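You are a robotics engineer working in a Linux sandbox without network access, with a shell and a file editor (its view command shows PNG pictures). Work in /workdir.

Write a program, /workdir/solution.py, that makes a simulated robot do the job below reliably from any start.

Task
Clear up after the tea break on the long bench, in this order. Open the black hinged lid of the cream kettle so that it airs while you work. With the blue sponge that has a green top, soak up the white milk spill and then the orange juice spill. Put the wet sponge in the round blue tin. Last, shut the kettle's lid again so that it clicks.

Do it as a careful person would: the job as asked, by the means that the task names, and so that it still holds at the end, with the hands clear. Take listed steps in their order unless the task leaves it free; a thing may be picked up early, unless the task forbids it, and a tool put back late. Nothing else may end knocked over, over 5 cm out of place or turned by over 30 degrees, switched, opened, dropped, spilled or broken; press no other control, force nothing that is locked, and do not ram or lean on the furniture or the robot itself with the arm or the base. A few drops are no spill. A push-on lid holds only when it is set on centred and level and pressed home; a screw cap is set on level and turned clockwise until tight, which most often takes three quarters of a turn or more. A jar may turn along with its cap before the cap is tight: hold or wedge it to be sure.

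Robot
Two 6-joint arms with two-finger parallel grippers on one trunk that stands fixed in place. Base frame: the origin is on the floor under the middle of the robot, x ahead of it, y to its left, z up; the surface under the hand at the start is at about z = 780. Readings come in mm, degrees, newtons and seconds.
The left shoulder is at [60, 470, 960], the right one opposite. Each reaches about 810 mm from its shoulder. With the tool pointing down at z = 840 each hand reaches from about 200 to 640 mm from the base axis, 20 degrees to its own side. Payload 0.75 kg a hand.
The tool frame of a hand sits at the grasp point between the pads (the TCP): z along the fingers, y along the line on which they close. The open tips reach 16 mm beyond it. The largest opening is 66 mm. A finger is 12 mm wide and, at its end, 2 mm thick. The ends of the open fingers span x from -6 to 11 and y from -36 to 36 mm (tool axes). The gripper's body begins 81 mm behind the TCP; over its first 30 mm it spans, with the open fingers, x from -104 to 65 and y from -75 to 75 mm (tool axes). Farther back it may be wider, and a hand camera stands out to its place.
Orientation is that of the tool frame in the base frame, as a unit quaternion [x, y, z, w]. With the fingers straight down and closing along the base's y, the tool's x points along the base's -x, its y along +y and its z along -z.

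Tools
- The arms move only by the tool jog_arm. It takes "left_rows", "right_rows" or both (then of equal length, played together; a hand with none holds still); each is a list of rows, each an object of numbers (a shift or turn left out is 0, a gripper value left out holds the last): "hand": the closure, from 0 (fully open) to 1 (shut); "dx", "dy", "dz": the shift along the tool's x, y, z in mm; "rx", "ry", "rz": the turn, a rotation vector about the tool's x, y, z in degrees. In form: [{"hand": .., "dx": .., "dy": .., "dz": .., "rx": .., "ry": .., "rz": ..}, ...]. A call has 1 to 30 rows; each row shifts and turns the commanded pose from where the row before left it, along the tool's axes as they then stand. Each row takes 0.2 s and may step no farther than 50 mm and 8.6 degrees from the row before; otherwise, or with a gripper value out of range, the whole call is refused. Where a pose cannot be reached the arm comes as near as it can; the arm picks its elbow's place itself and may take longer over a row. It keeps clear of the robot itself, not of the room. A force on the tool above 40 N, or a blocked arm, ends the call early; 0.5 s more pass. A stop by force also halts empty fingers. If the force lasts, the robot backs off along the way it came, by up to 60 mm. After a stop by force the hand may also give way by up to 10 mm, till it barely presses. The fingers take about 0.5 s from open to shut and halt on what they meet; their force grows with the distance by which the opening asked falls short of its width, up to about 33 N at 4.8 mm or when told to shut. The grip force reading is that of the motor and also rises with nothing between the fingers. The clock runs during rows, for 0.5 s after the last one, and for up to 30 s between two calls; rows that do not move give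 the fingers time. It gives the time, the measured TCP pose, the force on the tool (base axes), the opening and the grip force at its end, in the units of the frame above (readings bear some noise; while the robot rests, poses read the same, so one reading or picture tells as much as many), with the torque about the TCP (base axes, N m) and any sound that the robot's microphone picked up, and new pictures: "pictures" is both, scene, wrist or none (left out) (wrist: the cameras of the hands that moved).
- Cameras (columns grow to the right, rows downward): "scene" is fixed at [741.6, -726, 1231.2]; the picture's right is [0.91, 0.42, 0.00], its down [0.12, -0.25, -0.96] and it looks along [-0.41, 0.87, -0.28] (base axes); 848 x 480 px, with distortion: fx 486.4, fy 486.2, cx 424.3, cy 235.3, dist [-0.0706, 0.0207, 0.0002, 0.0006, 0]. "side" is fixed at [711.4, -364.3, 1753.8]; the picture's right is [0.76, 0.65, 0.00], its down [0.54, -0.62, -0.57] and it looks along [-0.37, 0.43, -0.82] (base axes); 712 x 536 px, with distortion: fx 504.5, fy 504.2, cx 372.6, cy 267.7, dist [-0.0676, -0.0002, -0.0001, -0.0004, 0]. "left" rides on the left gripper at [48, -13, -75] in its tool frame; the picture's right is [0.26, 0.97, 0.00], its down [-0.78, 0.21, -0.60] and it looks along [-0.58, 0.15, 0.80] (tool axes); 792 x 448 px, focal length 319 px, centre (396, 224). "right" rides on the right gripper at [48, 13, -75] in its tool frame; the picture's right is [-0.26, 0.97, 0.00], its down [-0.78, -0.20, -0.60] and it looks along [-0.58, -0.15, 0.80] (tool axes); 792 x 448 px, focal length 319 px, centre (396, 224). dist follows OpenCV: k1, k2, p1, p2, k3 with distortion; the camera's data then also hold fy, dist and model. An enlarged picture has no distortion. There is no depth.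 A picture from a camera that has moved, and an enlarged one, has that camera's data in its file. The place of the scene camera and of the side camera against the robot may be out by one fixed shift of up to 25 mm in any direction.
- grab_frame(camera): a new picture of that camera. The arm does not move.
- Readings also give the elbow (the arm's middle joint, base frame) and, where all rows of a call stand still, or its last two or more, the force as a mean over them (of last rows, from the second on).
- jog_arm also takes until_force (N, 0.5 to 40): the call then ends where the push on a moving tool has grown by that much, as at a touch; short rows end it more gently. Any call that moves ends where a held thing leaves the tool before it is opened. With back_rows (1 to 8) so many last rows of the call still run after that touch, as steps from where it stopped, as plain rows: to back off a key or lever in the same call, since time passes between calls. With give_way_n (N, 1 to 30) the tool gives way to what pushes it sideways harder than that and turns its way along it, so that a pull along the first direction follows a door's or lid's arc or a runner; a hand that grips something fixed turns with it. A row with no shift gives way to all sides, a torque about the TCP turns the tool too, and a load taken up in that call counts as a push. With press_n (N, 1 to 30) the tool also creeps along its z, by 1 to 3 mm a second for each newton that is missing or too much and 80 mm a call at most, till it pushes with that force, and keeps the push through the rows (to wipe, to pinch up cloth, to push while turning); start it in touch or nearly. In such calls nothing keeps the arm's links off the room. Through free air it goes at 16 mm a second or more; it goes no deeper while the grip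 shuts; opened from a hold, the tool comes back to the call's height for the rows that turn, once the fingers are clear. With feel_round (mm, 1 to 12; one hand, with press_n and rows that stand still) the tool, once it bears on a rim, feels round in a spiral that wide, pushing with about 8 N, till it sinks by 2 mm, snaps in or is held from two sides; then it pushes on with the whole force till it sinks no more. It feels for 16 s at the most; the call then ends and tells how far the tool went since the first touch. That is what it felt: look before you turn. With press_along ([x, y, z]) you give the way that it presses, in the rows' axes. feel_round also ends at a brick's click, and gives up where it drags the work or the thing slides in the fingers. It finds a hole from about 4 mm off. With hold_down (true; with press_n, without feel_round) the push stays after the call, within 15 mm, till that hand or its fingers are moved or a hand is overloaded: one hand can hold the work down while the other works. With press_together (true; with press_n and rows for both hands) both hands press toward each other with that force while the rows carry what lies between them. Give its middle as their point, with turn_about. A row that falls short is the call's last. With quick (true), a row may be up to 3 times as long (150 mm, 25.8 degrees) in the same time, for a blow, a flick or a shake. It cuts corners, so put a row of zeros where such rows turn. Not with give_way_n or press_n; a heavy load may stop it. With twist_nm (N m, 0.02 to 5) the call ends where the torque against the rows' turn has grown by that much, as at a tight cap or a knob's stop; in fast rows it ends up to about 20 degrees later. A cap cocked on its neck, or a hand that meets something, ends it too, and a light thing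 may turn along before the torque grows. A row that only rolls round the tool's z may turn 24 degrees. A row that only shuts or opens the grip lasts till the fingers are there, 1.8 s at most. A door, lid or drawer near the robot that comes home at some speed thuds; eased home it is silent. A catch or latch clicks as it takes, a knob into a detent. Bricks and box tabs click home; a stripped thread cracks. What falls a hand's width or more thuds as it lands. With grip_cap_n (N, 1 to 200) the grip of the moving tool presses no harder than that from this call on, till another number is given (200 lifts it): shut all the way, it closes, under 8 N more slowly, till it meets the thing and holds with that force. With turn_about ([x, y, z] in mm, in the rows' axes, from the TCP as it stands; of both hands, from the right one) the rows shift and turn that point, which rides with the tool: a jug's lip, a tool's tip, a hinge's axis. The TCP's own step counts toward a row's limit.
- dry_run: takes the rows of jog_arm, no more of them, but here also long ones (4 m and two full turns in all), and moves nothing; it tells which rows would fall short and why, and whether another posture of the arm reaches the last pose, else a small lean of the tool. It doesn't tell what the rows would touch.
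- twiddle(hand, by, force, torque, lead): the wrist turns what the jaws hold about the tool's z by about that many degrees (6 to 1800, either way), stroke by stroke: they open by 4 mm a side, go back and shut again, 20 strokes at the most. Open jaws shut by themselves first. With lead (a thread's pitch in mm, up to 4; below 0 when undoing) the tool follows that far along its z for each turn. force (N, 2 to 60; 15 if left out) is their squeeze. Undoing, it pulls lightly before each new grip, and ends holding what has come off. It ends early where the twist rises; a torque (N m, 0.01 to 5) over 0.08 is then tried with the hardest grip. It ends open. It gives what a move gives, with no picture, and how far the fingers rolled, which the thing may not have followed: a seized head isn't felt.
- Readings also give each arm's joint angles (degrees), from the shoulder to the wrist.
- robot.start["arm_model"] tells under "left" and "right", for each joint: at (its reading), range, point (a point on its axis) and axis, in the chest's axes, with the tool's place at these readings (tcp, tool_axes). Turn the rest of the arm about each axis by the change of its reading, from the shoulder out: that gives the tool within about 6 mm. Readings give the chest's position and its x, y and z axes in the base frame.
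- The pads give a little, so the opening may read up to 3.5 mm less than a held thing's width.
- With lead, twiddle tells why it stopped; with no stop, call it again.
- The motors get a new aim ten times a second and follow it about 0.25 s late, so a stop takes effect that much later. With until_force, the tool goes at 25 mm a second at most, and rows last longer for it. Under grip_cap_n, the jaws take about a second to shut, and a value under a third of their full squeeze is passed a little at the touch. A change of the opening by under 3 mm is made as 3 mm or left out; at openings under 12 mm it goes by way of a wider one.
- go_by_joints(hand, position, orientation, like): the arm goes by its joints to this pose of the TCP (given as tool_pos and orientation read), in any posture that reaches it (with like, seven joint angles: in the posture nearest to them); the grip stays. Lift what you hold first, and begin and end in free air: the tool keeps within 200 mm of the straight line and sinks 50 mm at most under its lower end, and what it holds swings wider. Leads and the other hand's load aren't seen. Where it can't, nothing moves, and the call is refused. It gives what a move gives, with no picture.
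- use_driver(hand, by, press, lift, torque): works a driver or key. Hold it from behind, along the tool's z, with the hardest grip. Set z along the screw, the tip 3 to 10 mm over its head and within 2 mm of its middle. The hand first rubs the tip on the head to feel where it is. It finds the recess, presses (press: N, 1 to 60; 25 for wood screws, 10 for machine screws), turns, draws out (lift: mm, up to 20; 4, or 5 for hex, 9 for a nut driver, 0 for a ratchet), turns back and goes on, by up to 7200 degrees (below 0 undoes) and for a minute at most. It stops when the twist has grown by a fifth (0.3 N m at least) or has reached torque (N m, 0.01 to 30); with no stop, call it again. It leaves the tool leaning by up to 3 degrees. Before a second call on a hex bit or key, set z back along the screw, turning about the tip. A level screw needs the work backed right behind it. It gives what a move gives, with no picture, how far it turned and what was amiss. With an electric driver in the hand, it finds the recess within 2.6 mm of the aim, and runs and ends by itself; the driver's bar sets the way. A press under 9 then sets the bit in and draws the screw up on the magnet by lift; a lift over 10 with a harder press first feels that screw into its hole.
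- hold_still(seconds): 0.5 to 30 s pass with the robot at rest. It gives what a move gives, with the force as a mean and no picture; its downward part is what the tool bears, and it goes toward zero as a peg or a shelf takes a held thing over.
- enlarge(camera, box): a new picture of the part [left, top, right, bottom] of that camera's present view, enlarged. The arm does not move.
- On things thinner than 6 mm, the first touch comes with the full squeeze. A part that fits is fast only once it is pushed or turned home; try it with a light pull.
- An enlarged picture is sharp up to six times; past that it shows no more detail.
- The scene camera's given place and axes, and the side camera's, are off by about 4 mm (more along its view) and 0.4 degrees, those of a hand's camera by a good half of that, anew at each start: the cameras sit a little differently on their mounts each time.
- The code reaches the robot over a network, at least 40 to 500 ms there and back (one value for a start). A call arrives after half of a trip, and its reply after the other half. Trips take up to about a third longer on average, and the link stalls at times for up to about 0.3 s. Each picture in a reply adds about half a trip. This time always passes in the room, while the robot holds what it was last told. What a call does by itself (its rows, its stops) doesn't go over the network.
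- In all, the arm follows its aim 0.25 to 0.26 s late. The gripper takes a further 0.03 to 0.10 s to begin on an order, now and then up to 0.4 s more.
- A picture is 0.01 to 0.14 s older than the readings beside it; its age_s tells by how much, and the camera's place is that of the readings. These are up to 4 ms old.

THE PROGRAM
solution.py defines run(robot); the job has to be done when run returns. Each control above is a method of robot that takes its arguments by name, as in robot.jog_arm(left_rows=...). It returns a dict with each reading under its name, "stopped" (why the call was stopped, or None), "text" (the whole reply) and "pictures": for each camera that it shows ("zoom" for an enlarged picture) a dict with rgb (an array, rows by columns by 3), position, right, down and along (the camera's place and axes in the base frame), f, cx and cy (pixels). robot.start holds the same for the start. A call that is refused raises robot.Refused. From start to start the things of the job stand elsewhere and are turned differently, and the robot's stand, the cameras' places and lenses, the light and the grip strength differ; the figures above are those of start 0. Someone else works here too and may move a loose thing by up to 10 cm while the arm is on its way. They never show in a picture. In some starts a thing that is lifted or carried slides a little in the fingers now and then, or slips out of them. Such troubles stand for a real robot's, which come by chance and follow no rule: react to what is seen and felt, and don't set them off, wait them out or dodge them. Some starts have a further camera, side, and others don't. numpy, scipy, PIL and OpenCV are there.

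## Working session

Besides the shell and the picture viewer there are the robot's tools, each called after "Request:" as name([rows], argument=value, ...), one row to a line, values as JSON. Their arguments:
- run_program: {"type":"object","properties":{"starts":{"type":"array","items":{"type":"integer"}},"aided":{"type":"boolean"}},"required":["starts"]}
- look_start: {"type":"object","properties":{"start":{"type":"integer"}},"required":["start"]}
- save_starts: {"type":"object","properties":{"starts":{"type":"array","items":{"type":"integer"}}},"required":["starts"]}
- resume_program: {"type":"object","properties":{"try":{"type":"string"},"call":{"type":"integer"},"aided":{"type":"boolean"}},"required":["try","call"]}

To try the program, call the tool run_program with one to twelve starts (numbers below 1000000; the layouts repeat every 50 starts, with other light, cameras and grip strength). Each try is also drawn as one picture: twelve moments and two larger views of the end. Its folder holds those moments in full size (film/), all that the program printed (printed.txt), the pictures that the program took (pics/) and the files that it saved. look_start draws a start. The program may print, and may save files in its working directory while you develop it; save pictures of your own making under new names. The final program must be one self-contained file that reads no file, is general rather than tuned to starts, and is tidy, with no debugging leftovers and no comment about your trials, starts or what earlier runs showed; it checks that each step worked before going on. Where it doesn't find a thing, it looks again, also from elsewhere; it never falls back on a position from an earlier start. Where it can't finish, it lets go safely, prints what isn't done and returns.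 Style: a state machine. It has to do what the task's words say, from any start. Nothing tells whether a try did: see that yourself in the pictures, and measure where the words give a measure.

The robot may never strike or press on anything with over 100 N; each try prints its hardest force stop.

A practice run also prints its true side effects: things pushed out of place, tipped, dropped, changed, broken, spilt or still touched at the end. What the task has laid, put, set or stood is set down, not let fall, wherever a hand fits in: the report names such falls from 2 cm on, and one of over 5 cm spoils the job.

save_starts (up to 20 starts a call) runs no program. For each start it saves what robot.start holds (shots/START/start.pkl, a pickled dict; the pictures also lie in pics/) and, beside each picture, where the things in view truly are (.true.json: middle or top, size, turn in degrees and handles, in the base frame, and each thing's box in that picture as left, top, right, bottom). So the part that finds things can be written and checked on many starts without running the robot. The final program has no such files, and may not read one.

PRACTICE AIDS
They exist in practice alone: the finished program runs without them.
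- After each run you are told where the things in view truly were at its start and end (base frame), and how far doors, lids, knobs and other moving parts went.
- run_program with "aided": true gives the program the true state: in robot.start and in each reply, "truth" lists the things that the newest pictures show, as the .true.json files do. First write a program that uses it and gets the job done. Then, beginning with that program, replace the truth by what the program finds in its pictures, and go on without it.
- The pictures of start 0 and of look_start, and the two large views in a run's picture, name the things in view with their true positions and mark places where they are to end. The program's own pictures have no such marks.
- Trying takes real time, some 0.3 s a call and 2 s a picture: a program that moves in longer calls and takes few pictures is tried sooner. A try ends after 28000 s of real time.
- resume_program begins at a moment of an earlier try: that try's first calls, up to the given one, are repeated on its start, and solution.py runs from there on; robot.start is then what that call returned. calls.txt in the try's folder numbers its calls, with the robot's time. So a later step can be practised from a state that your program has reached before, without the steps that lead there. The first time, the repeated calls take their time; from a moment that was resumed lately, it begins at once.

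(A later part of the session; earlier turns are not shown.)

Request:
run_program(starts=[1,2,3,4,6,7,8,9,10,11,28,32], aided=true)

```text
start 1: the program ran to its end; ended at 20 s after 18 calls; force stops 0; side effects: kettle lid is still touched; picture: runs/007_start1/film.png
truly, at the start (base frame, mm): kettle lid middle [330.0, -254.0, 979.0], turned to -0.0 degrees (shut 0.0, open 82.0); sponge middle [310.0, 282.0, 796.0]; biscuit tin middle [577.0, -79.0, 822.0], turned 175.0 degrees; kettle middle [330.0, -282.0, 878.0], turned -90.0 degrees; old television middle [623.0, 640.0, 1272.0], turned -90.0 degrees; kettle switch middle [233.0, -306.0, 802.0], turned to -0.0 degrees (shut 0.0, open 14.0); yellow pot middle [350.0, -440.0, 830.0], turned 180.0 degrees
truly, at the end (base frame, mm): kettle lid middle [355.0, -240.0, 979.0], turned to -0.0 degrees (shut 0.0, open 82.0); sponge middle [310.0, 282.0, 796.0]; biscuit tin middle [577.0, -79.0, 822.0], turned 175.0 degrees; kettle middle [351.0, -267.0, 878.0], turned -99.0 degrees; kettle switch middle [252.0, -276.0, 802.0], turned to 0.0 degrees (shut 0.0, open 14.0); yellow pot middle [350.0, -440.0, 830.0], turned 180.0 degrees; old television middle [623.0, 640.0, 1272.0], turned -90.0 degrees
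truly, parts that move: kettle lid turns from 0 (shut) to 82 (open) degrees: -0 at the start, -0 to 0.1 on the way, -0 at the end; kettle switch turns from 0 (shut) to 14 (open) degrees: -0 at the start, -0 to -0 on the way, 0 at the end
grip 23.0: -0.0/[0 0 0]/y0/t0 | z24 14: -0.0/[0 3 1]/y0/t1 | z28 15: -0.0/[-2 3 0]/y-2/t0 | z32 24: -0.0/[-2 3 0]/y-2/t0 | z36 27: -0.0/[-2 3 0]/y-2/t0 | z40 31: -0.0/[-2 3 0]/y-2/t0 | z44 35: -0.0/[-2 3 0]/y-2/t0 | z48 38: -0.0/[-2 3 0]/y-2/t0 | down: -0.0/[21 15 0]/y-9/t0

start 2: the program ran to its end; ended at 24 s after 18 calls; force stops 0; side effects: none; picture: runs/007_start2/film.png
truly, at the start (base frame, mm): kettle lid middle [381.0, -303.0, 979.0], turned to -0.0 degrees (shut 0.0, open 82.0); sponge middle [293.0, 196.0, 796.0]; biscuit tin middle [615.0, -114.0, 822.0], turned 87.0 degrees; kettle middle [380.0, -331.0, 878.0], turned -90.0 degrees; kettle switch middle [283.0, -355.0, 802.0], turned to -0.0 degrees (shut 0.0, open 14.0); old television middle [672.0, 590.0, 1272.0], turned -90.0 degrees
truly, at the end (base frame, mm): kettle lid middle [390.0, -266.0, 979.0], turned to -0.0 degrees (shut 0.0, open 82.0); sponge middle [293.0, 196.0, 796.0]; biscuit tin middle [615.0, -114.0, 822.0], turned 87.0 degrees; kettle middle [394.0, -294.0, 878.0], turned -81.0 degrees; kettle switch middle [302.0, -332.0, 802.0], turned to 0.0 degrees (shut 0.0, open 14.0); yellow pot middle [400.0, -490.0, 830.0], turned -180.0 degrees; old television middle [672.0, 590.0, 1272.0], turned -90.0 degrees
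truly, parts that move: kettle lid turns from 0 (shut) to 82 (open) degrees: -0 at the start, -0 to 0.1 on the way, -0 at the end; kettle switch turns from 0 (shut) to 14 (open) degrees: -0 at the start, -0 to -0 on the way, 0 at the end
grip 22.6: 0.0/[-1 0 0]/y1/t0 | z24 10: 0.1/[-1 11 5]/y1/t8 | z28 12: 0.1/[-1 14 6]/y1/t10 | z32 16: 0.1/[ 0 14 10]/y1/t10 | z36 18: 0.1/[-1 13 12]/y1/t10 | z40 22: 0.1/[ 0 12 16]/y1/t10 | z44 25: 0.1/[-1 11 19]/y1/t10 | z48 28: 0.1/[ 0 9 22]/y1/t10 | down: -0.0/[14 37 0]/y9/t0

start 3: the program ran to its end; ended at 17 s after 12 calls; force stops 0; side effects: none; picture: runs/007_start3/film.png
truly, at the start (base frame, mm): kettle lid middle [331.0, -303.0, 979.0], turned to -0.0 degrees (shut 0.0, open 82.0); sponge middle [288.0, 104.0, 796.0]; biscuit tin middle [590.0, -89.0, 822.0], turned -6.0 degrees; kettle middle [330.0, -331.0, 878.0], turned -90.0 degrees; old television middle [622.0, 590.0, 1272.0], turned -90.0 degrees; kettle switch middle [233.0, -355.0, 802.0], turned to -0.0 degrees (shut 0.0, open 14.0); yellow pot middle [350.0, -490.0, 830.0], turned -180.0 degrees
truly, at the end (base frame, mm): kettle lid middle [329.0, -356.0, 1036.0], turned to 81.7 degrees (shut 0.0, open 82.0); sponge middle [288.0, 104.0, 796.0]; biscuit tin middle [590.0, -89.0, 822.0], turned -6.0 degrees; kettle middle [330.0, -334.0, 878.0], turned -92.0 degrees; yellow pot middle [350.0, -490.0, 830.0], turned -180.0 degrees; kettle switch middle [232.0, -354.0, 802.0], turned to 0.0 degrees (shut 0.0, open 14.0); old television middle [622.0, 590.0, 1272.0], turned -90.0 degrees
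truly, parts that move: kettle lid turns from 0 (shut) to 82 (open) degrees: -0 at the start, -0 to 81.7 on the way, 81.7 at the end; kettle switch turns from 0 (shut) to 14 (open) degrees: -0 at the start, -0 to -0 on the way, 0 at the end
grip 22.8: 0.0/[1 0 0]/y-1/t0 | z8 4: 0.0/[1 0 0]/y0/t0 | z12 6: 0.1/[ 0 -1 1]/y0/t1 | z16 7: 0.2/[ 0 -3 1]/y0/t2 | z20 13: 6.9/[1 0 0]/y-1/t0 | a28: 22.3/[1 0 0]/y0/t0 | a84: 76.0/[-1 -3 0]/y-2/t0 | rel: 81.6/[ 0 -3 0]/y-2/t0 | back: 81.7/[ 0 -3 0]/y-2/t0

start 4: the program ran to its end; ended at 23 s after 18 calls; force stops 0; side effects: none; picture: runs/007_start4/film.png
truly, at the start (base frame, mm): kettle lid middle [380.0, -304.0, 979.0], turned to -0.0 degrees (shut 0.0, open 82.0); sponge middle [359.0, 265.0, 796.0]; biscuit tin middle [649.0, -141.0, 822.0], turned 59.0 degrees; kettle middle [380.0, -332.0, 878.0], turned -90.0 degrees; old television middle [673.0, 590.0, 1272.0], turned -90.0 degrees; kettle switch middle [283.0, -356.0, 802.0], turned to -0.0 degrees (shut 0.0, open 14.0)
truly, at the end (base frame, mm): kettle lid middle [387.0, -265.0, 979.0], turned to -0.0 degrees (shut 0.0, open 82.0); sponge middle [359.0, 265.0, 796.0]; biscuit tin middle [649.0, -141.0, 822.0], turned 59.0 degrees; kettle middle [390.0, -293.0, 878.0], turned -83.0 degrees; kettle switch middle [297.0, -328.0, 802.0], turned to 0.0 degrees (shut 0.0, open 14.0); yellow pot middle [400.0, -490.0, 830.0], turned 180.0 degrees; old television middle [673.0, 590.0, 1272.0], turned -90.0 degrees
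truly, parts that move: kettle lid turns from 0 (shut) to 82 (open) degrees: -0 at the start, -0 to 0.2 on the way, -0 at the end; kettle switch turns from 0 (shut) to 14 (open) degrees: -0 at the start, -0 to -0 on the way, 0 at the end
grip 22.8: 0.0/[-1 1 0]/y0/t0 | z24 10: 0.1/[-2 6 4]/y2/t6 | z28 13: 0.2/[-2 10 5]/y2/t8 | z32 17: 0.2/[ 0 17 8]/y2/t12 | z36 20: 0.2/[-1 16 11]/y2/t12 | z40 21: 0.2/[-2 14 12]/y2/t11 | z44 24: 0.2/[-2 13 16]/y2/t11 | z48 30: 0.2/[-1 13 21]/y2/t11 | down: -0.0/[10 39 0]/y7/t0

start 6: the program ran to its end; ended at 20 s after 18 calls; force stops 0; side effects: none; picture: runs/007_start6/film.png
truly, at the start (base frame, mm): kettle lid middle [330.0, -304.0, 979.0], turned to -0.0 degrees (shut 0.0, open 82.0); sponge middle [308.0, 161.0, 796.0]; biscuit tin middle [563.0, -264.0, 822.0], turned 167.0 degrees; kettle middle [330.0, -332.0, 878.0], turned -90.0 degrees; old television middle [623.0, 590.0, 1272.0], turned -90.0 degrees; kettle switch middle [233.0, -356.0, 802.0], turned to -0.0 degrees (shut 0.0, open 14.0); yellow pot middle [350.0, -490.0, 830.0], turned 180.0 degrees
truly, at the end (base frame, mm): kettle lid middle [333.0, -270.0, 979.0], turned to -0.0 degrees (shut 0.0, open 82.0); sponge middle [308.0, 161.0, 796.0]; biscuit tin middle [563.0, -264.0, 822.0], turned 167.0 degrees; kettle middle [332.0, -298.0, 878.0], turned -92.0 degrees; kettle switch middle [234.0, -320.0, 802.0], turned to 0.0 degrees (shut 0.0, open 14.0); yellow pot middle [350.0, -490.0, 830.0], turned 180.0 degrees; old television middle [623.0, 590.0, 1272.0], turned -90.0 degrees
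truly, parts that move: kettle lid turns from 0 (shut) to 82 (open) degrees: -0 at the start, -0 to 0.2 on the way, -0 at the end; kettle switch turns from 0 (shut) to 14 (open) degrees: -0 at the start, -0 to -0 on the way, 0 at the end
grip 22.7: 0.0/[0 1 0]/y-1/t0 | z24 12: 0.1/[-2 9 5]/y-1/t7 | z28 15: 0.1/[-2 15 6]/y-1/t10 | z32 19: 0.2/[-1 14 10]/y-1/t10 | z36 21: 0.2/[-2 14 13]/y-1/t10 | z40 25: 0.2/[-1 13 16]/y-1/t10 | z44 27: 0.2/[-2 12 19]/y-1/t10 | z48 31: 0.2/[-2 11 22]/y-1/t10 | down: -0.0/[ 2 34 0]/y-2/t0

start 7: the program ran to its end; ended at 20 s after 13 calls; force stops 0; side effects: none; picture: runs/007_start7/film.png
truly, at the start (base frame, mm): kettle lid middle [331.0, -153.0, 979.0], turned to -0.0 degrees (shut 0.0, open 82.0); sponge middle [246.0, 297.0, 796.0]; biscuit tin middle [575.0, -21.0, 822.0], turned 125.0 degrees; kettle middle [330.0, -181.0, 878.0], turned -90.0 degrees; kettle switch middle [233.0, -205.0, 802.0], turned to -0.0 degrees (shut 0.0, open 14.0); yellow pot middle [350.0, -340.0, 830.0], turned -180.0 degrees
truly, at the end (base frame, mm): kettle lid middle [330.0, -201.0, 1036.0], turned to 81.9 degrees (shut 0.0, open 82.0); sponge middle [246.0, 297.0, 796.0]; biscuit tin middle [575.0, -21.0, 822.0], turned 125.0 degrees; kettle middle [329.0, -179.0, 878.0], turned -91.0 degrees; yellow pot middle [350.0, -340.0, 830.0], turned -180.0 degrees; kettle switch middle [233.0, -202.0, 802.0], turned to 0.0 degrees (shut 0.0, open 14.0)
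truly, parts that move: kettle lid turns from 0 (shut) to 82 (open) degrees: -0 at the start, -0 to 82 on the way, 81.9 at the end; kettle switch turns from 0 (shut) to 14 (open) degrees: -0 at the start, -0 to -0 on the way, 0 at the end
grip 22.6: -0.0/[1 1 0]/y-1/t0 | z12 0: 0.1/[0 0 0]/y-1/t0 | z16 2: 0.1/[ 1 -1 1]/y-1/t1 | z20 3: 0.3/[ 0 -1 2]/y-1/t2 | z24 11: 9.4/[0 3 0]/y-1/t0 | a28: 26.7/[0 2 0]/y0/t0 | a84: 82.0/[-1 1 0]/y-1/t0 | rel: 81.9/[-1 2 0]/y-1/t0 | back: 81.9/[-1 2 0]/y-1/t0

start 8: the program ran to its end; ended at 23 s after 18 calls; force stops 0; side effects: none; picture: runs/007_start8/film.png
truly, at the start (base frame, mm): kettle lid middle [330.0, -304.0, 979.0], turned to -0.0 degrees (shut 0.0, open 82.0); sponge middle [320.0, 245.0, 796.0]; biscuit tin middle [573.0, -204.0, 822.0], turned -88.0 degrees; kettle middle [330.0, -332.0, 878.0], turned -90.0 degrees; old television middle [623.0, 590.0, 1272.0], turned -90.0 degrees; kettle switch middle [233.0, -356.0, 802.0], turned to -0.0 degrees (shut 0.0, open 14.0); yellow pot middle [350.0, -490.0, 830.0], turned 180.0 degrees
truly, at the end (base frame, mm): kettle lid middle [331.0, -266.0, 979.0], turned to -0.0 degrees (shut 0.0, open 82.0); sponge middle [320.0, 245.0, 796.0]; biscuit tin middle [573.0, -204.0, 822.0], turned -88.0 degrees; kettle middle [329.0, -294.0, 878.0], turned -91.0 degrees; kettle switch middle [232.0, -316.0, 802.0], turned to 0.0 degrees (shut 0.0, open 14.0); yellow pot middle [350.0, -490.0, 830.0], turned 180.0 degrees; old television middle [623.0, 590.0, 1272.0], turned -90.0 degrees
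truly, parts that move: kettle lid turns from 0 (shut) to 82 (open) degrees: -0 at the start, -0 to 0.1 on the way, -0 at the end; kettle switch turns from 0 (shut) to 14 (open) degrees: -0 at the start, -0 to -0 on the way, 0 at the end
grip 22.3: 0.0/[-1 1 0]/y0/t0 | z24 12: 0.1/[-3 5 4]/y1/t6 | z28 14: 0.1/[-3 8 5]/y1/t8 | z32 16: 0.1/[-4 11 6]/y1/t10 | z36 20: 0.1/[-4 15 9]/y1/t12 | z40 24: 0.1/[-3 15 13]/y1/t12 | z44 27: 0.1/[-3 14 16]/y1/t12 | z48 30: 0.1/[-3 12 19]/y0/t12 | down: -0.0/[-1 38 0]/y-1/t0

start 9: the program ran to its end; ended at 23 s after 12 calls; force stops 0; side effects: none; picture: runs/007_start9/film.png
truly, at the start (base frame, mm): kettle lid middle [331.0, -153.0, 979.0], turned to -0.0 degrees (shut 0.0, open 82.0); sponge middle [322.0, 333.0, 796.0]; biscuit tin middle [583.0, -22.0, 822.0], turned -112.0 degrees; kettle middle [330.0, -181.0, 878.0], turned -90.0 degrees; kettle switch middle [233.0, -205.0, 802.0], turned to -0.0 degrees (shut 0.0, open 14.0); yellow pot middle [350.0, -340.0, 830.0], turned -180.0 degrees
truly, at the end (base frame, mm): kettle lid middle [330.0, -203.0, 1036.0], turned to 81.9 degrees (shut 0.0, open 82.0); sponge middle [322.0, 333.0, 796.0]; biscuit tin middle [583.0, -22.0, 822.0], turned -112.0 degrees; kettle middle [329.0, -181.0, 878.0], turned -90.0 degrees; yellow pot middle [350.0, -340.0, 830.0], turned -180.0 degrees; kettle switch middle [233.0, -206.0, 802.0], turned to 0.0 degrees (shut 0.0, open 14.0)
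truly, parts that move: kettle lid turns from 0 (shut) to 82 (open) degrees: -0 at the start, -0 to 82 on the way, 81.9 at the end; kettle switch turns from 0 (shut) to 14 (open) degrees: -0 at the start, -0 to -0 on the way, 0 at the end
grip 22.3: -0.0/[0 0 0]/y0/t0 | z8 2: 0.0/[-1 -1 0]/y1/t0 | z12 3: 0.1/[-1 -1 0]/y1/t1 | z16 4: 0.1/[-2 -2 1]/y1/t1 | z20 10: 5.5/[-2 -1 0]/y1/t1 | a28: 24.2/[-1 0 0]/y0/t0 | a84: 82.0/[-1 -1 0]/y0/t0 | rel: 81.9/[-1 0 0]/y0/t0 | back: 81.9/[-1 0 0]/y0/t0

start 10: the program ran to its end; ended at 21 s after 18 calls; force stops 0; side effects: none; picture: runs/007_start10/film.png
truly, at the start (base frame, mm): kettle lid middle [331.0, -303.0, 979.0], turned to -0.0 degrees (shut 0.0, open 82.0); sponge middle [300.0, 70.0, 796.0]; biscuit tin middle [597.0, -167.0, 822.0], turned 22.0 degrees; kettle middle [330.0, -331.0, 878.0], turned -90.0 degrees; old television middle [622.0, 590.0, 1272.0], turned -90.0 degrees; kettle switch middle [233.0, -355.0, 802.0], turned to -0.0 degrees (shut 0.0, open 14.0); yellow pot middle [350.0, -490.0, 830.0], turned -180.0 degrees
truly, at the end (base frame, mm): kettle lid middle [335.0, -266.0, 979.0], turned to -0.0 degrees (shut 0.0, open 82.0); sponge middle [300.0, 70.0, 796.0]; biscuit tin middle [597.0, -167.0, 822.0], turned 22.0 degrees; kettle middle [336.0, -294.0, 878.0], turned -88.0 degrees; kettle switch middle [240.0, -321.0, 802.0], turned to 0.0 degrees (shut 0.0, open 14.0); yellow pot middle [350.0, -490.0, 830.0], turned -180.0 degrees; old television middle [622.0, 590.0, 1272.0], turned -90.0 degrees
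truly, parts that move: kettle lid turns from 0 (shut) to 82 (open) degrees: -0 at the start, -0 to 0.1 on the way, -0 at the end; kettle switch turns from 0 (shut) to 14 (open) degrees: -0 at the start, -0 to -0 on the way, 0 at the end
grip 22.9: 0.0/[0 0 0]/y0/t0 | z24 11: 0.1/[-1 11 5]/y1/t8 | z28 14: 0.1/[-2 17 6]/y1/t11 | z32 16: 0.1/[-2 16 9]/y1/t11 | z36 19: 0.1/[-3 14 11]/y1/t11 | z40 22: 0.1/[-3 13 15]/y1/t11 | z44 26: 0.1/[-2 12 18]/y1/t11 | z48 30: 0.1/[-2 12 22]/y1/t11 | down: -0.0/[ 6 37 0]/y2/t0

start 11: the program ran to its end; ended at 19 s after 11 calls; force stops 0; side effects: none; picture: runs/007_start11/film.png
truly, at the start (base frame, mm): kettle lid middle [330.0, -304.0, 979.0], turned to -0.0 degrees (shut 0.0, open 82.0); sponge middle [295.0, 264.0, 796.0]; biscuit tin middle [582.0, -288.0, 822.0], turned -10.0 degrees; kettle middle [330.0, -332.0, 878.0], turned -90.0 degrees; old television middle [623.0, 590.0, 1272.0], turned -90.0 degrees; kettle switch middle [233.0, -356.0, 802.0], turned to -0.0 degrees (shut 0.0, open 14.0); yellow pot middle [350.0, -490.0, 830.0], turned 180.0 degrees
truly, at the end (base frame, mm): kettle lid middle [333.0, -355.0, 1036.0], turned to 82.0 degrees (shut 0.0, open 82.0); sponge middle [295.0, 264.0, 796.0]; biscuit tin middle [582.0, -288.0, 822.0], turned -10.0 degrees; kettle middle [332.0, -333.0, 878.0], turned -89.0 degrees; yellow pot middle [350.0, -490.0, 830.0], turned 180.0 degrees; kettle switch middle [236.0, -359.0, 802.0], turned to 0.0 degrees (shut 0.0, open 14.0); old television middle [623.0, 590.0, 1272.0], turned -90.0 degrees
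truly, parts that move: kettle lid turns from 0 (shut) to 82 (open) degrees: -0 at the start, -0 to 82 on the way, 82 at the end; kettle switch turns from 0 (shut) to 14 (open) degrees: -0 at the start, -0 to -0 on the way, 0 at the end
grip 22.9: 0.0/[0 1 0]/y0/t0 | grip 22.9: 0.0/[0 1 0]/y0/t0 | z8 3: 0.1/[-1 0 0]/y1/t0 | z12 4: 0.1/[-1 -1 1]/y1/t1 | z16 9: 5.2/[-1 1 0]/y1/t0 | a28: 22.9/[-1 1 0]/y0/t0 | a84: 82.0/[ 2 -1 0]/y1/t0 | rel: 82.0/[ 2 -1 0]/y1/t0 | back: 82.0/[ 2 -1 0]/y1/t0

start 28: the program ran to its end; ended at 21 s after 18 calls; force stops 0; side effects: kettle lid is still touched; picture: runs/007_start28/film.png
truly, at the start (base frame, mm): kettle lid middle [430.0, -254.0, 979.0], turned to -0.0 degrees (shut 0.0, open 82.0); sponge middle [337.0, 177.0, 796.0]; biscuit tin middle [681.0, -94.0, 822.0], turned -150.0 degrees; kettle middle [430.0, -282.0, 878.0], turned -90.0 degrees; kettle switch middle [333.0, -306.0, 802.0], turned to -0.0 degrees (shut 0.0, open 14.0)
truly, at the end (base frame, mm): kettle lid middle [408.0, -249.0, 979.0], turned to -0.0 degrees (shut 0.0, open 82.0); sponge middle [337.0, 177.0, 796.0]; biscuit tin middle [681.0, -94.0, 822.0], turned -150.0 degrees; kettle middle [413.0, -276.0, 878.0], turned -78.0 degrees; kettle switch middle [324.0, -320.0, 802.0], turned to 0.0 degrees (shut 0.0, open 14.0); yellow pot middle [450.0, -440.0, 830.0], turned 180.0 degrees
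truly, parts that move: kettle lid turns from 0 (shut) to 82 (open) degrees: -0 at the start, -0 to 0.1 on the way, -0 at the end; kettle switch turns from 0 (shut) to 14 (open) degrees: -0 at the start, -0 to -0 on the way, 0 at the end
grip 20.2: -0.0/[0 0 0]/y0/t0 | z24 13: -0.0/[-2 -3 1]/y1/t1 | z28 17: -0.0/[-1 -2 0]/y2/t0 | z32 19: -0.0/[-1 -2 0]/y2/t0 | z36 22: -0.0/[-1 -2 0]/y2/t0 | z40 26: -0.0/[-1 -2 0]/y2/t0 | z44 30: -0.0/[-1 -2 0]/y2/t0 | z48 34: -0.0/[-1 -2 0]/y2/t0 | down: -0.0/[-17  6  0]/y12/t0

start 32: the program ran to its end; ended at 27 s after 17 calls; force stops 0; side effects: none; picture: runs/007_start32/film.png
truly, at the start (base frame, mm): kettle lid middle [380.0, -204.0, 979.0], turned to -0.0 degrees (shut 0.0, open 82.0); sponge middle [300.0, 341.0, 796.0]; biscuit tin middle [580.0, -14.0, 822.0], turned 6.0 degrees; kettle middle [380.0, -232.0, 878.0], turned -90.0 degrees; kettle switch middle [283.0, -256.0, 802.0], turned to -0.0 degrees (shut 0.0, open 14.0)
truly, at the end (base frame, mm): kettle lid middle [378.0, -242.0, 1036.0], turned to 82.0 degrees (shut 0.0, open 82.0); sponge middle [300.0, 341.0, 796.0]; biscuit tin middle [580.0, -14.0, 822.0], turned 6.0 degrees; kettle middle [380.0, -220.0, 878.0], turned -96.0 degrees; yellow pot middle [400.0, -390.0, 830.0], turned 180.0 degrees; kettle switch middle [281.0, -234.0, 802.0], turned to 0.0 degrees (shut 0.0, open 14.0)
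truly, parts that move: kettle lid turns from 0 (shut) to 82 (open) degrees: -0 at the start, -0 to 82 on the way, 82 at the end; kettle switch turns from 0 (shut) to 14 (open) degrees: -0 at the start, -0 to -0 on the way, 0 at the end
grip 21.5: 0.1/[0 0 0]/y0/t0 | z28 9: 0.2/[0 4 1]/y0/t1 | z32 12: 0.2/[-1 7 2]/y0/t3 | z36 15: 0.2/[ 0 11 3]/y0/t5 | z40 30: 15.8/[ 0 19 2]/y0/t3 | a28: 16.8/[ 0 16 3]/y1/t4 | a84: 82.0/[ 0 12 0]/y-6/t0 | rel: 82.0/[ 0 12 0]/y-6/t0 | back: 82.0/[ 0 12 0]/y-6/t0
```

```bash
cd /workdir && ls && ls runs exp && cat exp/base.py exp/kin.py
```

```text
an1.py
an2.py
an3.py
an4.py
an5.py
an6.py
devlib.py
exp
gm.py
mont.py
pics
pr.sh
runs
shots
solution.py
start0
summ.py
v
exp:
base.py
e1.py
e2.py
e3.py
e4.py
e5.py
kin.py
vis.py

runs:
003_start0
004_start0
005_start0
006_start0
006_start14
006_start5
007_start1
007_start10
007_start11
007_start2
007_start28
007_start3
007_start32
007_start4
007_start6
007_start7
007_start8
007_start9
import numpy as np, pickle, time, os, cv2
from scipy.spatial.transform import Rotation as Rot
np.set_printoptions(precision=1, suppress=True, linewidth=200)
def rv(v): return Rot.from_rotvec(v, degrees=True).as_matrix()
def tovec(R): return Rot.from_matrix(R).as_rotvec(degrees=True)
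DOWN=np.diag([-1.,1,-1])
def orient(yaw, pitch=0, roll=0):
    "pitch>0: fingers point toward heading yaw, camera below; "
    return rv([0,0,yaw])@rv([0,-pitch,0])@DOWN@rv([roll,0,0])
class Dev:
    def __init__(s, robot):
        s.r=robot; s.last=robot.start; s.log=[('start',{},robot.start)]
        s.cmd={h:s.pose(h) for h in('left','right')}
    def pose(s,h): return np.array(s.last[h+'_tool_pos'],float), Rot.from_quat(s.last[h+'_orientation']).as_matrix()
    def call(s,name,**k):
        o=getattr(s.r,name)(**k)
        s.log.append((name,k,o))
        if 'clock' in o and ('left_tool_pos' in o or 'right_tool_pos' in o): s.last={**s.last,**o}
        return o
    def rows(s,h,poses,step=30,turn=6,hand=None):
        p,R=s.cmd[h]; rows=[]
        for p1,R1 in poses:
            p1=np.array(p1,float)
            w=tovec(R.T@R1); n=int(max(1,np.ceil(np.linalg.norm(p1-p)/step),np.ceil(np.linalg.norm(w)/turn)))
            d=(p1-p)/n
            for i in range(n):
                l=R.T@d
                row=dict(dx=l[0],dy=l[1],dz=l[2],rx=w[0]/n,ry=w[1]/n,rz=w[2]/n)
                row={k:float(v) for k,v in row.items()}
                if hand is not None: row['hand']=hand
                rows.append(row); R=R@rv(w/n)
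            p=p1
        s.cmd[h]=(p,R)
        return rows
    def go(s,h,poses,tag='',step=30,turn=6,hand=None,still=0,pictures=None,**k):
        rows=s.rows(h,poses,step,turn,hand)+[{} if hand is None else {'hand':hand}]*still
        rows=[r or {'dx':0.0} for r in rows]
        for i in range(0,len(rows),30):
            kk=dict(k)
            if pictures and i+30>=len(rows): kk['pictures']=pictures
            o=s.call('jog_arm',**{h+'_rows':rows[i:i+30]},**kk)
            if o['stopped']: break
        s.report(h,tag,o); return o
    def report(s,h,tag,o):
        p,R=s.pose(h); c,C=s.cmd[h]
        extra=[l for l in o['text'].split('\n') if "joints allow" not in l and not l.startswith(('left_','right_','chest','clock'))]
        print(f"[{len(s.log)-1}] {tag} t={s.last['clock']} p={p} err={p-c} rot={tovec(R@C.T)} F={np.array(s.last[h+'_force'])} gap={s.last[h+'_finger_gap']} g={s.last[h+'_gripper_force']} q={np.array(s.last[h+'_joint angles'])} stop={o['stopped']} {extra}")
    def truth(s,name):
        for n,k,o in s.log[::-1]:
            tr=o.get('truth')
            if isinstance(tr,dict): tr=tr.get('things',tr)
            for t in tr or []:
                if t['name']==name: return t
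    def save(s): pickle.dump(s.log,open('log.pkl','wb'))
def _patch():
    old=Dev.call
    def call(s,name,**k):
        o=old(s,name,**k)
        if 'commanded pose is now the measured' in o.get('text',''):
            for h in ('left','right'):
                if h+'_rows' in k: s.cmd[h]=s.pose(h)
        return o
    Dev.call=call
_patch()
def Rz(a): c,s=np.cos(np.radians(a)),np.sin(np.radians(a)); return np.array([[c,-s,0],[s,c,0],[0,0,1.]])
def Ry(a): c,s=np.cos(np.radians(a)),np.sin(np.radians(a)); return np.array([[c,0,s],[0,1.,0],[-s,0,c]])
SH={'left':np.array([60,470,960.]),'right':np.array([60,-470,960.])}
def canon(h,q7):
    q=np.array(q7,float)[[0,1,3,4,5,6]]
    return q*np.array([-1,1,1,-1,1,-1]) if h=='left' else q
def fk(h,q):
    A=Rz(q[0])@Ry(q[1]); e=SH[h]+A@[60,0,300]; B=A@Ry(q[2]); w=e+B@[0,0,300]; R=B@Rz(q[3])@Ry(q[4])@Rz(q[5])
    return w+R[:,2]*199.7,R
def ik(h,p,R,near):
    w=p-199.7*R[:,2]-SH[h]; a=np.degrees(np.arctan2(w[1],w[0])); r=np.hypot(*w[:2]); d=np.linalg.norm(w); l1=np.hypot(60,300); l2=300
    if d>l1+l2: return None
    off=np.degrees(np.arctan2(60,300))
    q2=np.degrees(np.arctan2(r,w[2])-np.arccos((l1*l1+d*d-l2*l2)/(2*l1*d)))-off
    q3=180-np.degrees(np.arccos((l1*l1+l2*l2-d*d)/(2*l1*l2)))+off
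    M=(Rz(a)@Ry(q2+q3)).T@R
    q5=np.degrees(np.arccos(np.clip(M[2,2],-1,1))); q4=np.degrees(np.arctan2(M[1,2],M[0,2])); q6=np.degrees(np.arctan2(M[2,1],-M[2,0]))
    return np.array([a,q2,q3,q4,q5,q6])
```

```bash
cd /workdir && cat exp/vis.py exp/e5.py; cat devlib.py gm.py pr.sh summ.py mont.py
```

```text
from scipy.ndimage import map_coordinates, gaussian_filter
from scipy.optimize import least_squares
CAM_AT=np.array([47.75,12.7,-75.3]); CAM_AX=np.array([[-0.256,0.9666,0],[-0.7756,-0.2054,-0.5969],[-0.577,-0.1528,0.8023]])
F=319.4; C0=np.array([395.5,223.5])
def _bp(u,v,z):
    r=np.array([(u-C0[0])/F,(v-C0[1])/F,1])@CAM_AX; return CAM_AT+r*(z-CAM_AT[2])/r[2]
EDGES=[(_bp(288.5,178.1,16),_bp(245,200,2)),(_bp(291.5,178.6,16),_bp(302.6,201.2,16)),(_bp(303,204.8,16),_bp(291,263.3,-6)),
       (_bp(503,123,16),_bp(560,126.7,-4)),(_bp(499.4,125,16),_bp(500.8,154,16)),(_bp(501.9,157.8,16),_bp(533,215,-10))]
FINGER_PX=[np.array([(291,177),(303.5,203),(254,447),(0,447),(0,300),(80,283)]),np.array([(499,123),(501,156),(660,447),(791,447),(791,135)])]
class HandCam:
    def __init__(s,side):
        s.m=np.array([1,1 if side=='right' else -1,1.]); s.side=side
        s.ax=CAM_AX*s.m*np.array([[s.m[1]],[1],[1]]); s.at0=CAM_AT*s.m; s.at=s.at0.copy(); s.G=[]
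    def px(s,P,at=None):
        q=(P-(s.at if at is None else at))@s.ax.T
        return C0+F*q[...,:2]/np.maximum(q[...,2:],1.0)
    def ray(s,uv):
        uv=np.asarray(uv,float); return np.concatenate([(uv-C0)/F,np.ones(uv.shape[:-1]+(1,))],-1)@s.ax
    def learn(s,rgb):
        L=np.log(rgb.astype(np.float32)+12)
        gx,gy=[gaussian_filter(L,(1,1,0),order=o) for o in ((0,1,0),(1,0,0))]
        if not s.G: s.G=[0]*len(EDGES)
        for i,(a,b) in enumerate(EDGES):
            t=s.px(b*s.m)-s.px(a*s.m); t/=np.linalg.norm(t)
            s.G[i]=s.G[i]+np.sqrt(np.linalg.norm(gy*t[0]-gx*t[1],axis=-1))
        at=s.at0
        for span,step in((8,.8),(1,.125)):
            g=np.arange(-span,span+.01,step); cand=at+np.stack(np.meshgrid(g,g,g),-1).reshape(-1,3); sc=0
            for G,(a,b) in zip(s.G,EDGES):
                uv=s.px(np.linspace(a,b,14)*s.m,cand[:,None])
                sc=sc+map_coordinates(G,[uv[...,1],uv[...,0]],order=1 if step>.5 else 3).mean(1)
            at=cand[np.argmax(sc)]
        s.at=at
    def fingers(s,shape,margin=5):
        m=np.zeros(shape[:2],np.uint8)
        for poly,tip in zip(FINGER_PX,(EDGES[1][0],EDGES[4][0])):
            p=poly.astype(float)
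            if s.side=='left': p[:,0]=791-p[:,0]
            p+=s.px(tip*s.m)-s.px(tip*s.m,s.at0)
            cv2.fillPoly(m,[np.int32(np.round(p))],1)
        return cv2.dilate(m,np.ones((2*margin+1,)*2,np.uint8))>0
def rrect(L,W,r,n=5):
    P=[]
    for k,(sx,sy) in enumerate(((1,1),(-1,1),(-1,-1),(1,-1))):
        a=np.radians(90*k+np.linspace(0,90,n)); P.append(np.stack([sx*(L/2-r)+r*np.cos(a),sy*(W/2-r)+r*np.sin(a)],1))
    return np.vstack(P)
def hull_dist(model,pts):
    H=model[cv2.convexHull(model.astype(np.float32),returnPoints=False)[:,0]]
    e=np.roll(H,-1,0)-H; n=np.stack([e[:,1],-e[:,0]],1); n/=np.linalg.norm(n,axis=1,keepdims=True)+1e-9
    n*=np.sign(((H-H.mean(0))*n).sum(1))[:,None]
    return (pts@n.T-(H*n).sum(1)).max(1)
def green_edge(rgb,hide):
    f=gaussian_filter(rgb.astype(np.float32),(.8,.8,0)); g=f[...,1]-.5*(f[...,0]+f[...,2])
    m=((f[...,1]>1.25*f[...,0])&(f[...,1]>1.15*f[...,2])&(g>12)).astype(np.uint8)
    m=cv2.morphologyEx(m,cv2.MORPH_OPEN,np.ones((3,3)))
    cs,_=cv2.findContours(m,cv2.RETR_EXTERNAL,cv2.CHAIN_APPROX_NONE)
    c=max(cs,key=cv2.contourArea)[:,0].astype(float)
    t=np.roll(c,-4,0)-np.roll(c,4,0); n=np.stack([t[:,1],-t[:,0]],1); n/=np.linalg.norm(n,axis=1,keepdims=True)+1e-9
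    n*=np.sign(((c-c.mean(0))*n).sum())
    ds=np.arange(-4,4.01,.25); q=c[:,None]+ds[:,None]*n[:,None]
    prof=map_coordinates(g,[q[...,1],q[...,0]],order=1,mode='nearest')
    a,b=prof[:,:3].mean(1,keepdims=True),prof[:,-3:].mean(1,keepdims=True)
    e=c+n*(np.clip((prof-b)/np.maximum(a-b,1),0,1).mean(1)*8.25-4.125)[:,None]
    H,W=g.shape; ok=(c[:,0]>4)&(c[:,1]>4)&(c[:,0]<W-5)&(c[:,1]<H-5)&~hide[c[:,1].astype(int),c[:,0].astype(int)]
    return e[ok],c
SP=[94.5,64.3,8,32,7]
def sponge_model(L,W,r,H,g):
    o=rrect(L,W,r); i=rrect(L-2,W-2,r-1)
    return np.vstack([np.c_[i,np.full(len(o),H)],np.c_[o,np.full(len(o),H-1.5)],np.c_[o,np.full(len(o),H-g)]])
def fit_sponge(cam,rgb,p,R,dims=SP,x0=None):
    e,c=green_edge(rgb,cam.fingers(rgb.shape))
    d=cam.ray(c)@R.T; o=p+R@cam.at; w=(o+d*((812-o[2])/d[:,2:]))[:,:2]
    (cx,cy),(a,b),ang=cv2.minAreaRect(w.astype(np.float32))
    M=sponge_model(*dims)
    def place(x): 
        return ((M@rv([0,0,x[2]]).T+[x[0],x[1],780]-p-[0,0,x[5]])@(rv([x[3],x[4],0])@R))
    def res(x): return np.r_[hull_dist(cam.px(place(x)),e)*np.sqrt(60/len(e))/0.6,x[3]/4,x[4]/4,x[5]/8]
    best=min((least_squares(res,[cx,cy,ang+k,0,0,0],loss='soft_l1',x_scale=1.0,diff_step=None) for k in(0,90)),key=lambda r:r.cost)
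    x=best.x; E=rv([x[3],x[4],0])
    return dict(centre=np.array([x[0],x[1],812-x[5]]),yaw=x[2],E=E,tilt=x[3:5],dz=x[5],rms=np.sqrt(np.mean(hull_dist(cam.px(place(x)),e)**2)),e=e,uv=cam.px(place(x)),cost=best.cost)
def run(robot):
    d=Dev(robot); h='right'
    out=[]
    def st(tag):
        k=d.truth('kettle'); out.append(f"{tag}: {d.truth('kettle lid')['now']}/{np.array(k['centre'])-k0}/y{k['yaw']+90:.0f}/t{k['tilt']}"+(' '+d.log[-1][2].get('heard','')))
        return d.truth('kettle lid')['now']
    d.report=lambda *a: None
    try:
        L=d.truth('kettle lid'); K=np.array(L['handles'][0]); H=np.array(L['pivot']); k0=np.array(d.truth('kettle')['centre'])
        def arc(a,pitch,r=K-H,back=8):
            R=orient(-90,-pitch); return H+rv([a,0,0])@r-R[:,2]*back,R
        p,R=arc(0,10)
        d.go(h,[(p+[0,0,110],orient(-90,-10))],'above',pictures='wrist',turn=8)
        d.go(h,[(p+[0,0,35],R)],'above',pictures='wrist')
        e=d.pose(h)[0]-d.cmd[h][0]
        d.go(h,[(p-e,R)],'down',step=15)
        d.go(h,[d.cmd[h]],'grip',hand=1,still=1,pictures='wrist'); st('grip %.1f'%d.last['right_finger_gap'])
        free=False
        for z in range(8,50,4):
            d.go(h,[(p+[0,-z*.25,z],R)],step=10)
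            if st(f'z{z} {d.pose(h)[0][2]-p[2]:.0f}')>5: free=True; break
        if free:
            d.go(h,[arc(28,25)],step=8,pictures='wrist'); st('a28')
            d.go(h,[arc(a,min(65,10+a*.7)) for a in range(32,85,4)],step=10,turn=4,pictures='wrist'); st('a84')
            d.go(h,[d.cmd[h]],'release',hand=0,still=1); st('rel')
            d.go(h,[arc(84,65,back=60)],'back',pictures='wrist'); st('back')
        else:
            d.call('grab_frame',camera=h)
            d.go(h,[(p-[0,0,4],R)],step=5); d.go(h,[d.cmd[h]],'release',hand=0,still=1); st('down')
        print(' | '.join(out[:1]+out[-8:]).replace('. ',' ').replace('.]',']').replace('  ',' '))
    finally: d.save()
import pickle, json, glob, os, numpy as np, cv2
def load(s):
    d=pickle.load(open(f'shots/{s}/start.pkl','rb'))
    T={}
    for f in glob.glob(f'shots/{s}/pics/*.true.json'):
        for t in json.load(open(f))['things']: T[t['name']]=t
    return d,T
def proj(c,P):
    P=np.asarray(P,float)-c['position']
    x=P@np.array(c['right']); y=P@np.array(c['down']); z=P@np.array(c['along'])
    z=np.where(z>1,z,np.nan)
    x=x/z;y=y/z
    if 'dist' in c:
        k1,k2,p1,p2,k3=c['dist']; r2=x*x+y*y
        r2=np.where(r2<2.0,r2,np.nan)
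        g=1+k1*r2+k2*r2*r2+k3*r2**3
        x,y=x*g+2*p1*x*y+p2*(r2+2*x*x), y*g+p1*(r2+2*y*y)+2*p2*x*y
    return np.stack([c['f']*x+c['cx'],c.get('fy',c['f'])*y+c['cy']],-1)
def ortho(c,z,x0=0,x1=900,y0=-600,y1=600,res=2,grid=True):
    X,Y=np.meshgrid(np.arange(x1,x0,-res),np.arange(y1,y0,-res),indexing='ij')
    uv=np.nan_to_num(proj(c,np.stack([X,Y,np.full_like(X,z)],-1)),nan=-10).astype(np.float32)
    im=cv2.remap(np.ascontiguousarray(c['rgb'][...,::-1]),uv[...,0],uv[...,1],cv2.INTER_LINEAR)
    if grid:
        for x in range(int(np.ceil(x0/100))*100,int(x1),100):
            r=int((x1-x)/res); im[min(r,len(im)-1),::4]=(0,255,0); cv2.putText(im,str(x),(2,r),0,0.4,(0,255,255))
        for y in range(int(np.ceil(y0/100))*100,int(y1),100):
            r=int((y1-y)/res); im[::4,min(r,im.shape[1]-1)]=(0,255,0); cv2.putText(im,str(y),(r,30),0,0.4,(0,255,255))
    return im
import sys, cv2, numpy as np
from mont import montage
run=sys.argv[1]; cols=int(sys.argv[2]); w=int(sys.argv[3])
ims=[(255*(cv2.imread(f'{run}/pics/{n}.png')/255)**0.7).astype(np.uint8) for n in sys.argv[4:]]
montage(ims,'v/a.png',cols,w,sys.argv[4:])
#!/bin/bash
sed -e 's/ \[".* joints allow.*//' -e 's/stop=None//' -e 's/q=\[[^]]*\]//' -e "s/'name': //; s/'corners'/c/; s/\.0,/,/g; s/\.0\]/]/g; s/  */ /g" $1/printed.txt | cut -c1-${2:-220}
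import pickle, json, glob, os, numpy as np
for s in sorted(int(os.path.basename(p)) for p in glob.glob('shots/*')):
    d=pickle.load(open(f'shots/{s}/start.pkl','rb'))
    T={}
    for f in glob.glob(f'shots/{s}/pics/*.true.json'):
        for t in json.load(open(f))['things']: T[t['name']]=t
    k=T['kettle']; l=T['kettle lid']; sp=T['sponge']; ti=T['biscuit tin']
    c=np.array(sp['corners']); 
    e1=c[1]-c[0]; e2=c[3]-c[0]
    print(s, 'K',l['centre'],k['yaw'],k['size'],l['shut_open'][1],'| S',sp['centre'],round(np.degrees(np.arctan2(e2[1],e2[0]))),round(np.hypot(*e1[:2])),round(np.hypot(*e2[:2])),sp['top_z'],'| T',ti['centre'],ti['size'], [n for n in T if n not in('kettle','kettle lid','sponge','biscuit tin','kettle switch')], 'side' in d['pictures'])
import sys, cv2, numpy as np
def montage(files, out, cols=3, w=640, labels=None):
    ims=[]
    for i,f in enumerate(files):
        im=cv2.imread(f) if isinstance(f,str) else f
        h=int(im.shape[0]*w/im.shape[1]); im=cv2.resize(im,(w,h),interpolation=cv2.INTER_AREA)
        lab=labels[i] if labels else (f[-28:] if isinstance(f,str) else str(i))
        cv2.putText(im,lab,(4,16),0,0.5,(0,0,0),3); cv2.putText(im,lab,(4,16),0,0.5,(0,255,255),1)
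        ims.append(im)
    H=max(i.shape[0] for i in ims)
    ims=[np.pad(i,((0,H-i.shape[0]),(0,0),(0,0))) for i in ims]
    while len(ims)%cols: ims.append(np.zeros_like(ims[0]))
    cv2.imwrite(out,np.vstack([np.hstack(ims[i:i+cols]) for i in range(0,len(ims),cols)]))
if __name__=='__main__':
    montage(sys.argv[4:],sys.argv[1],int(sys.argv[2]),int(sys.argv[3]))
```

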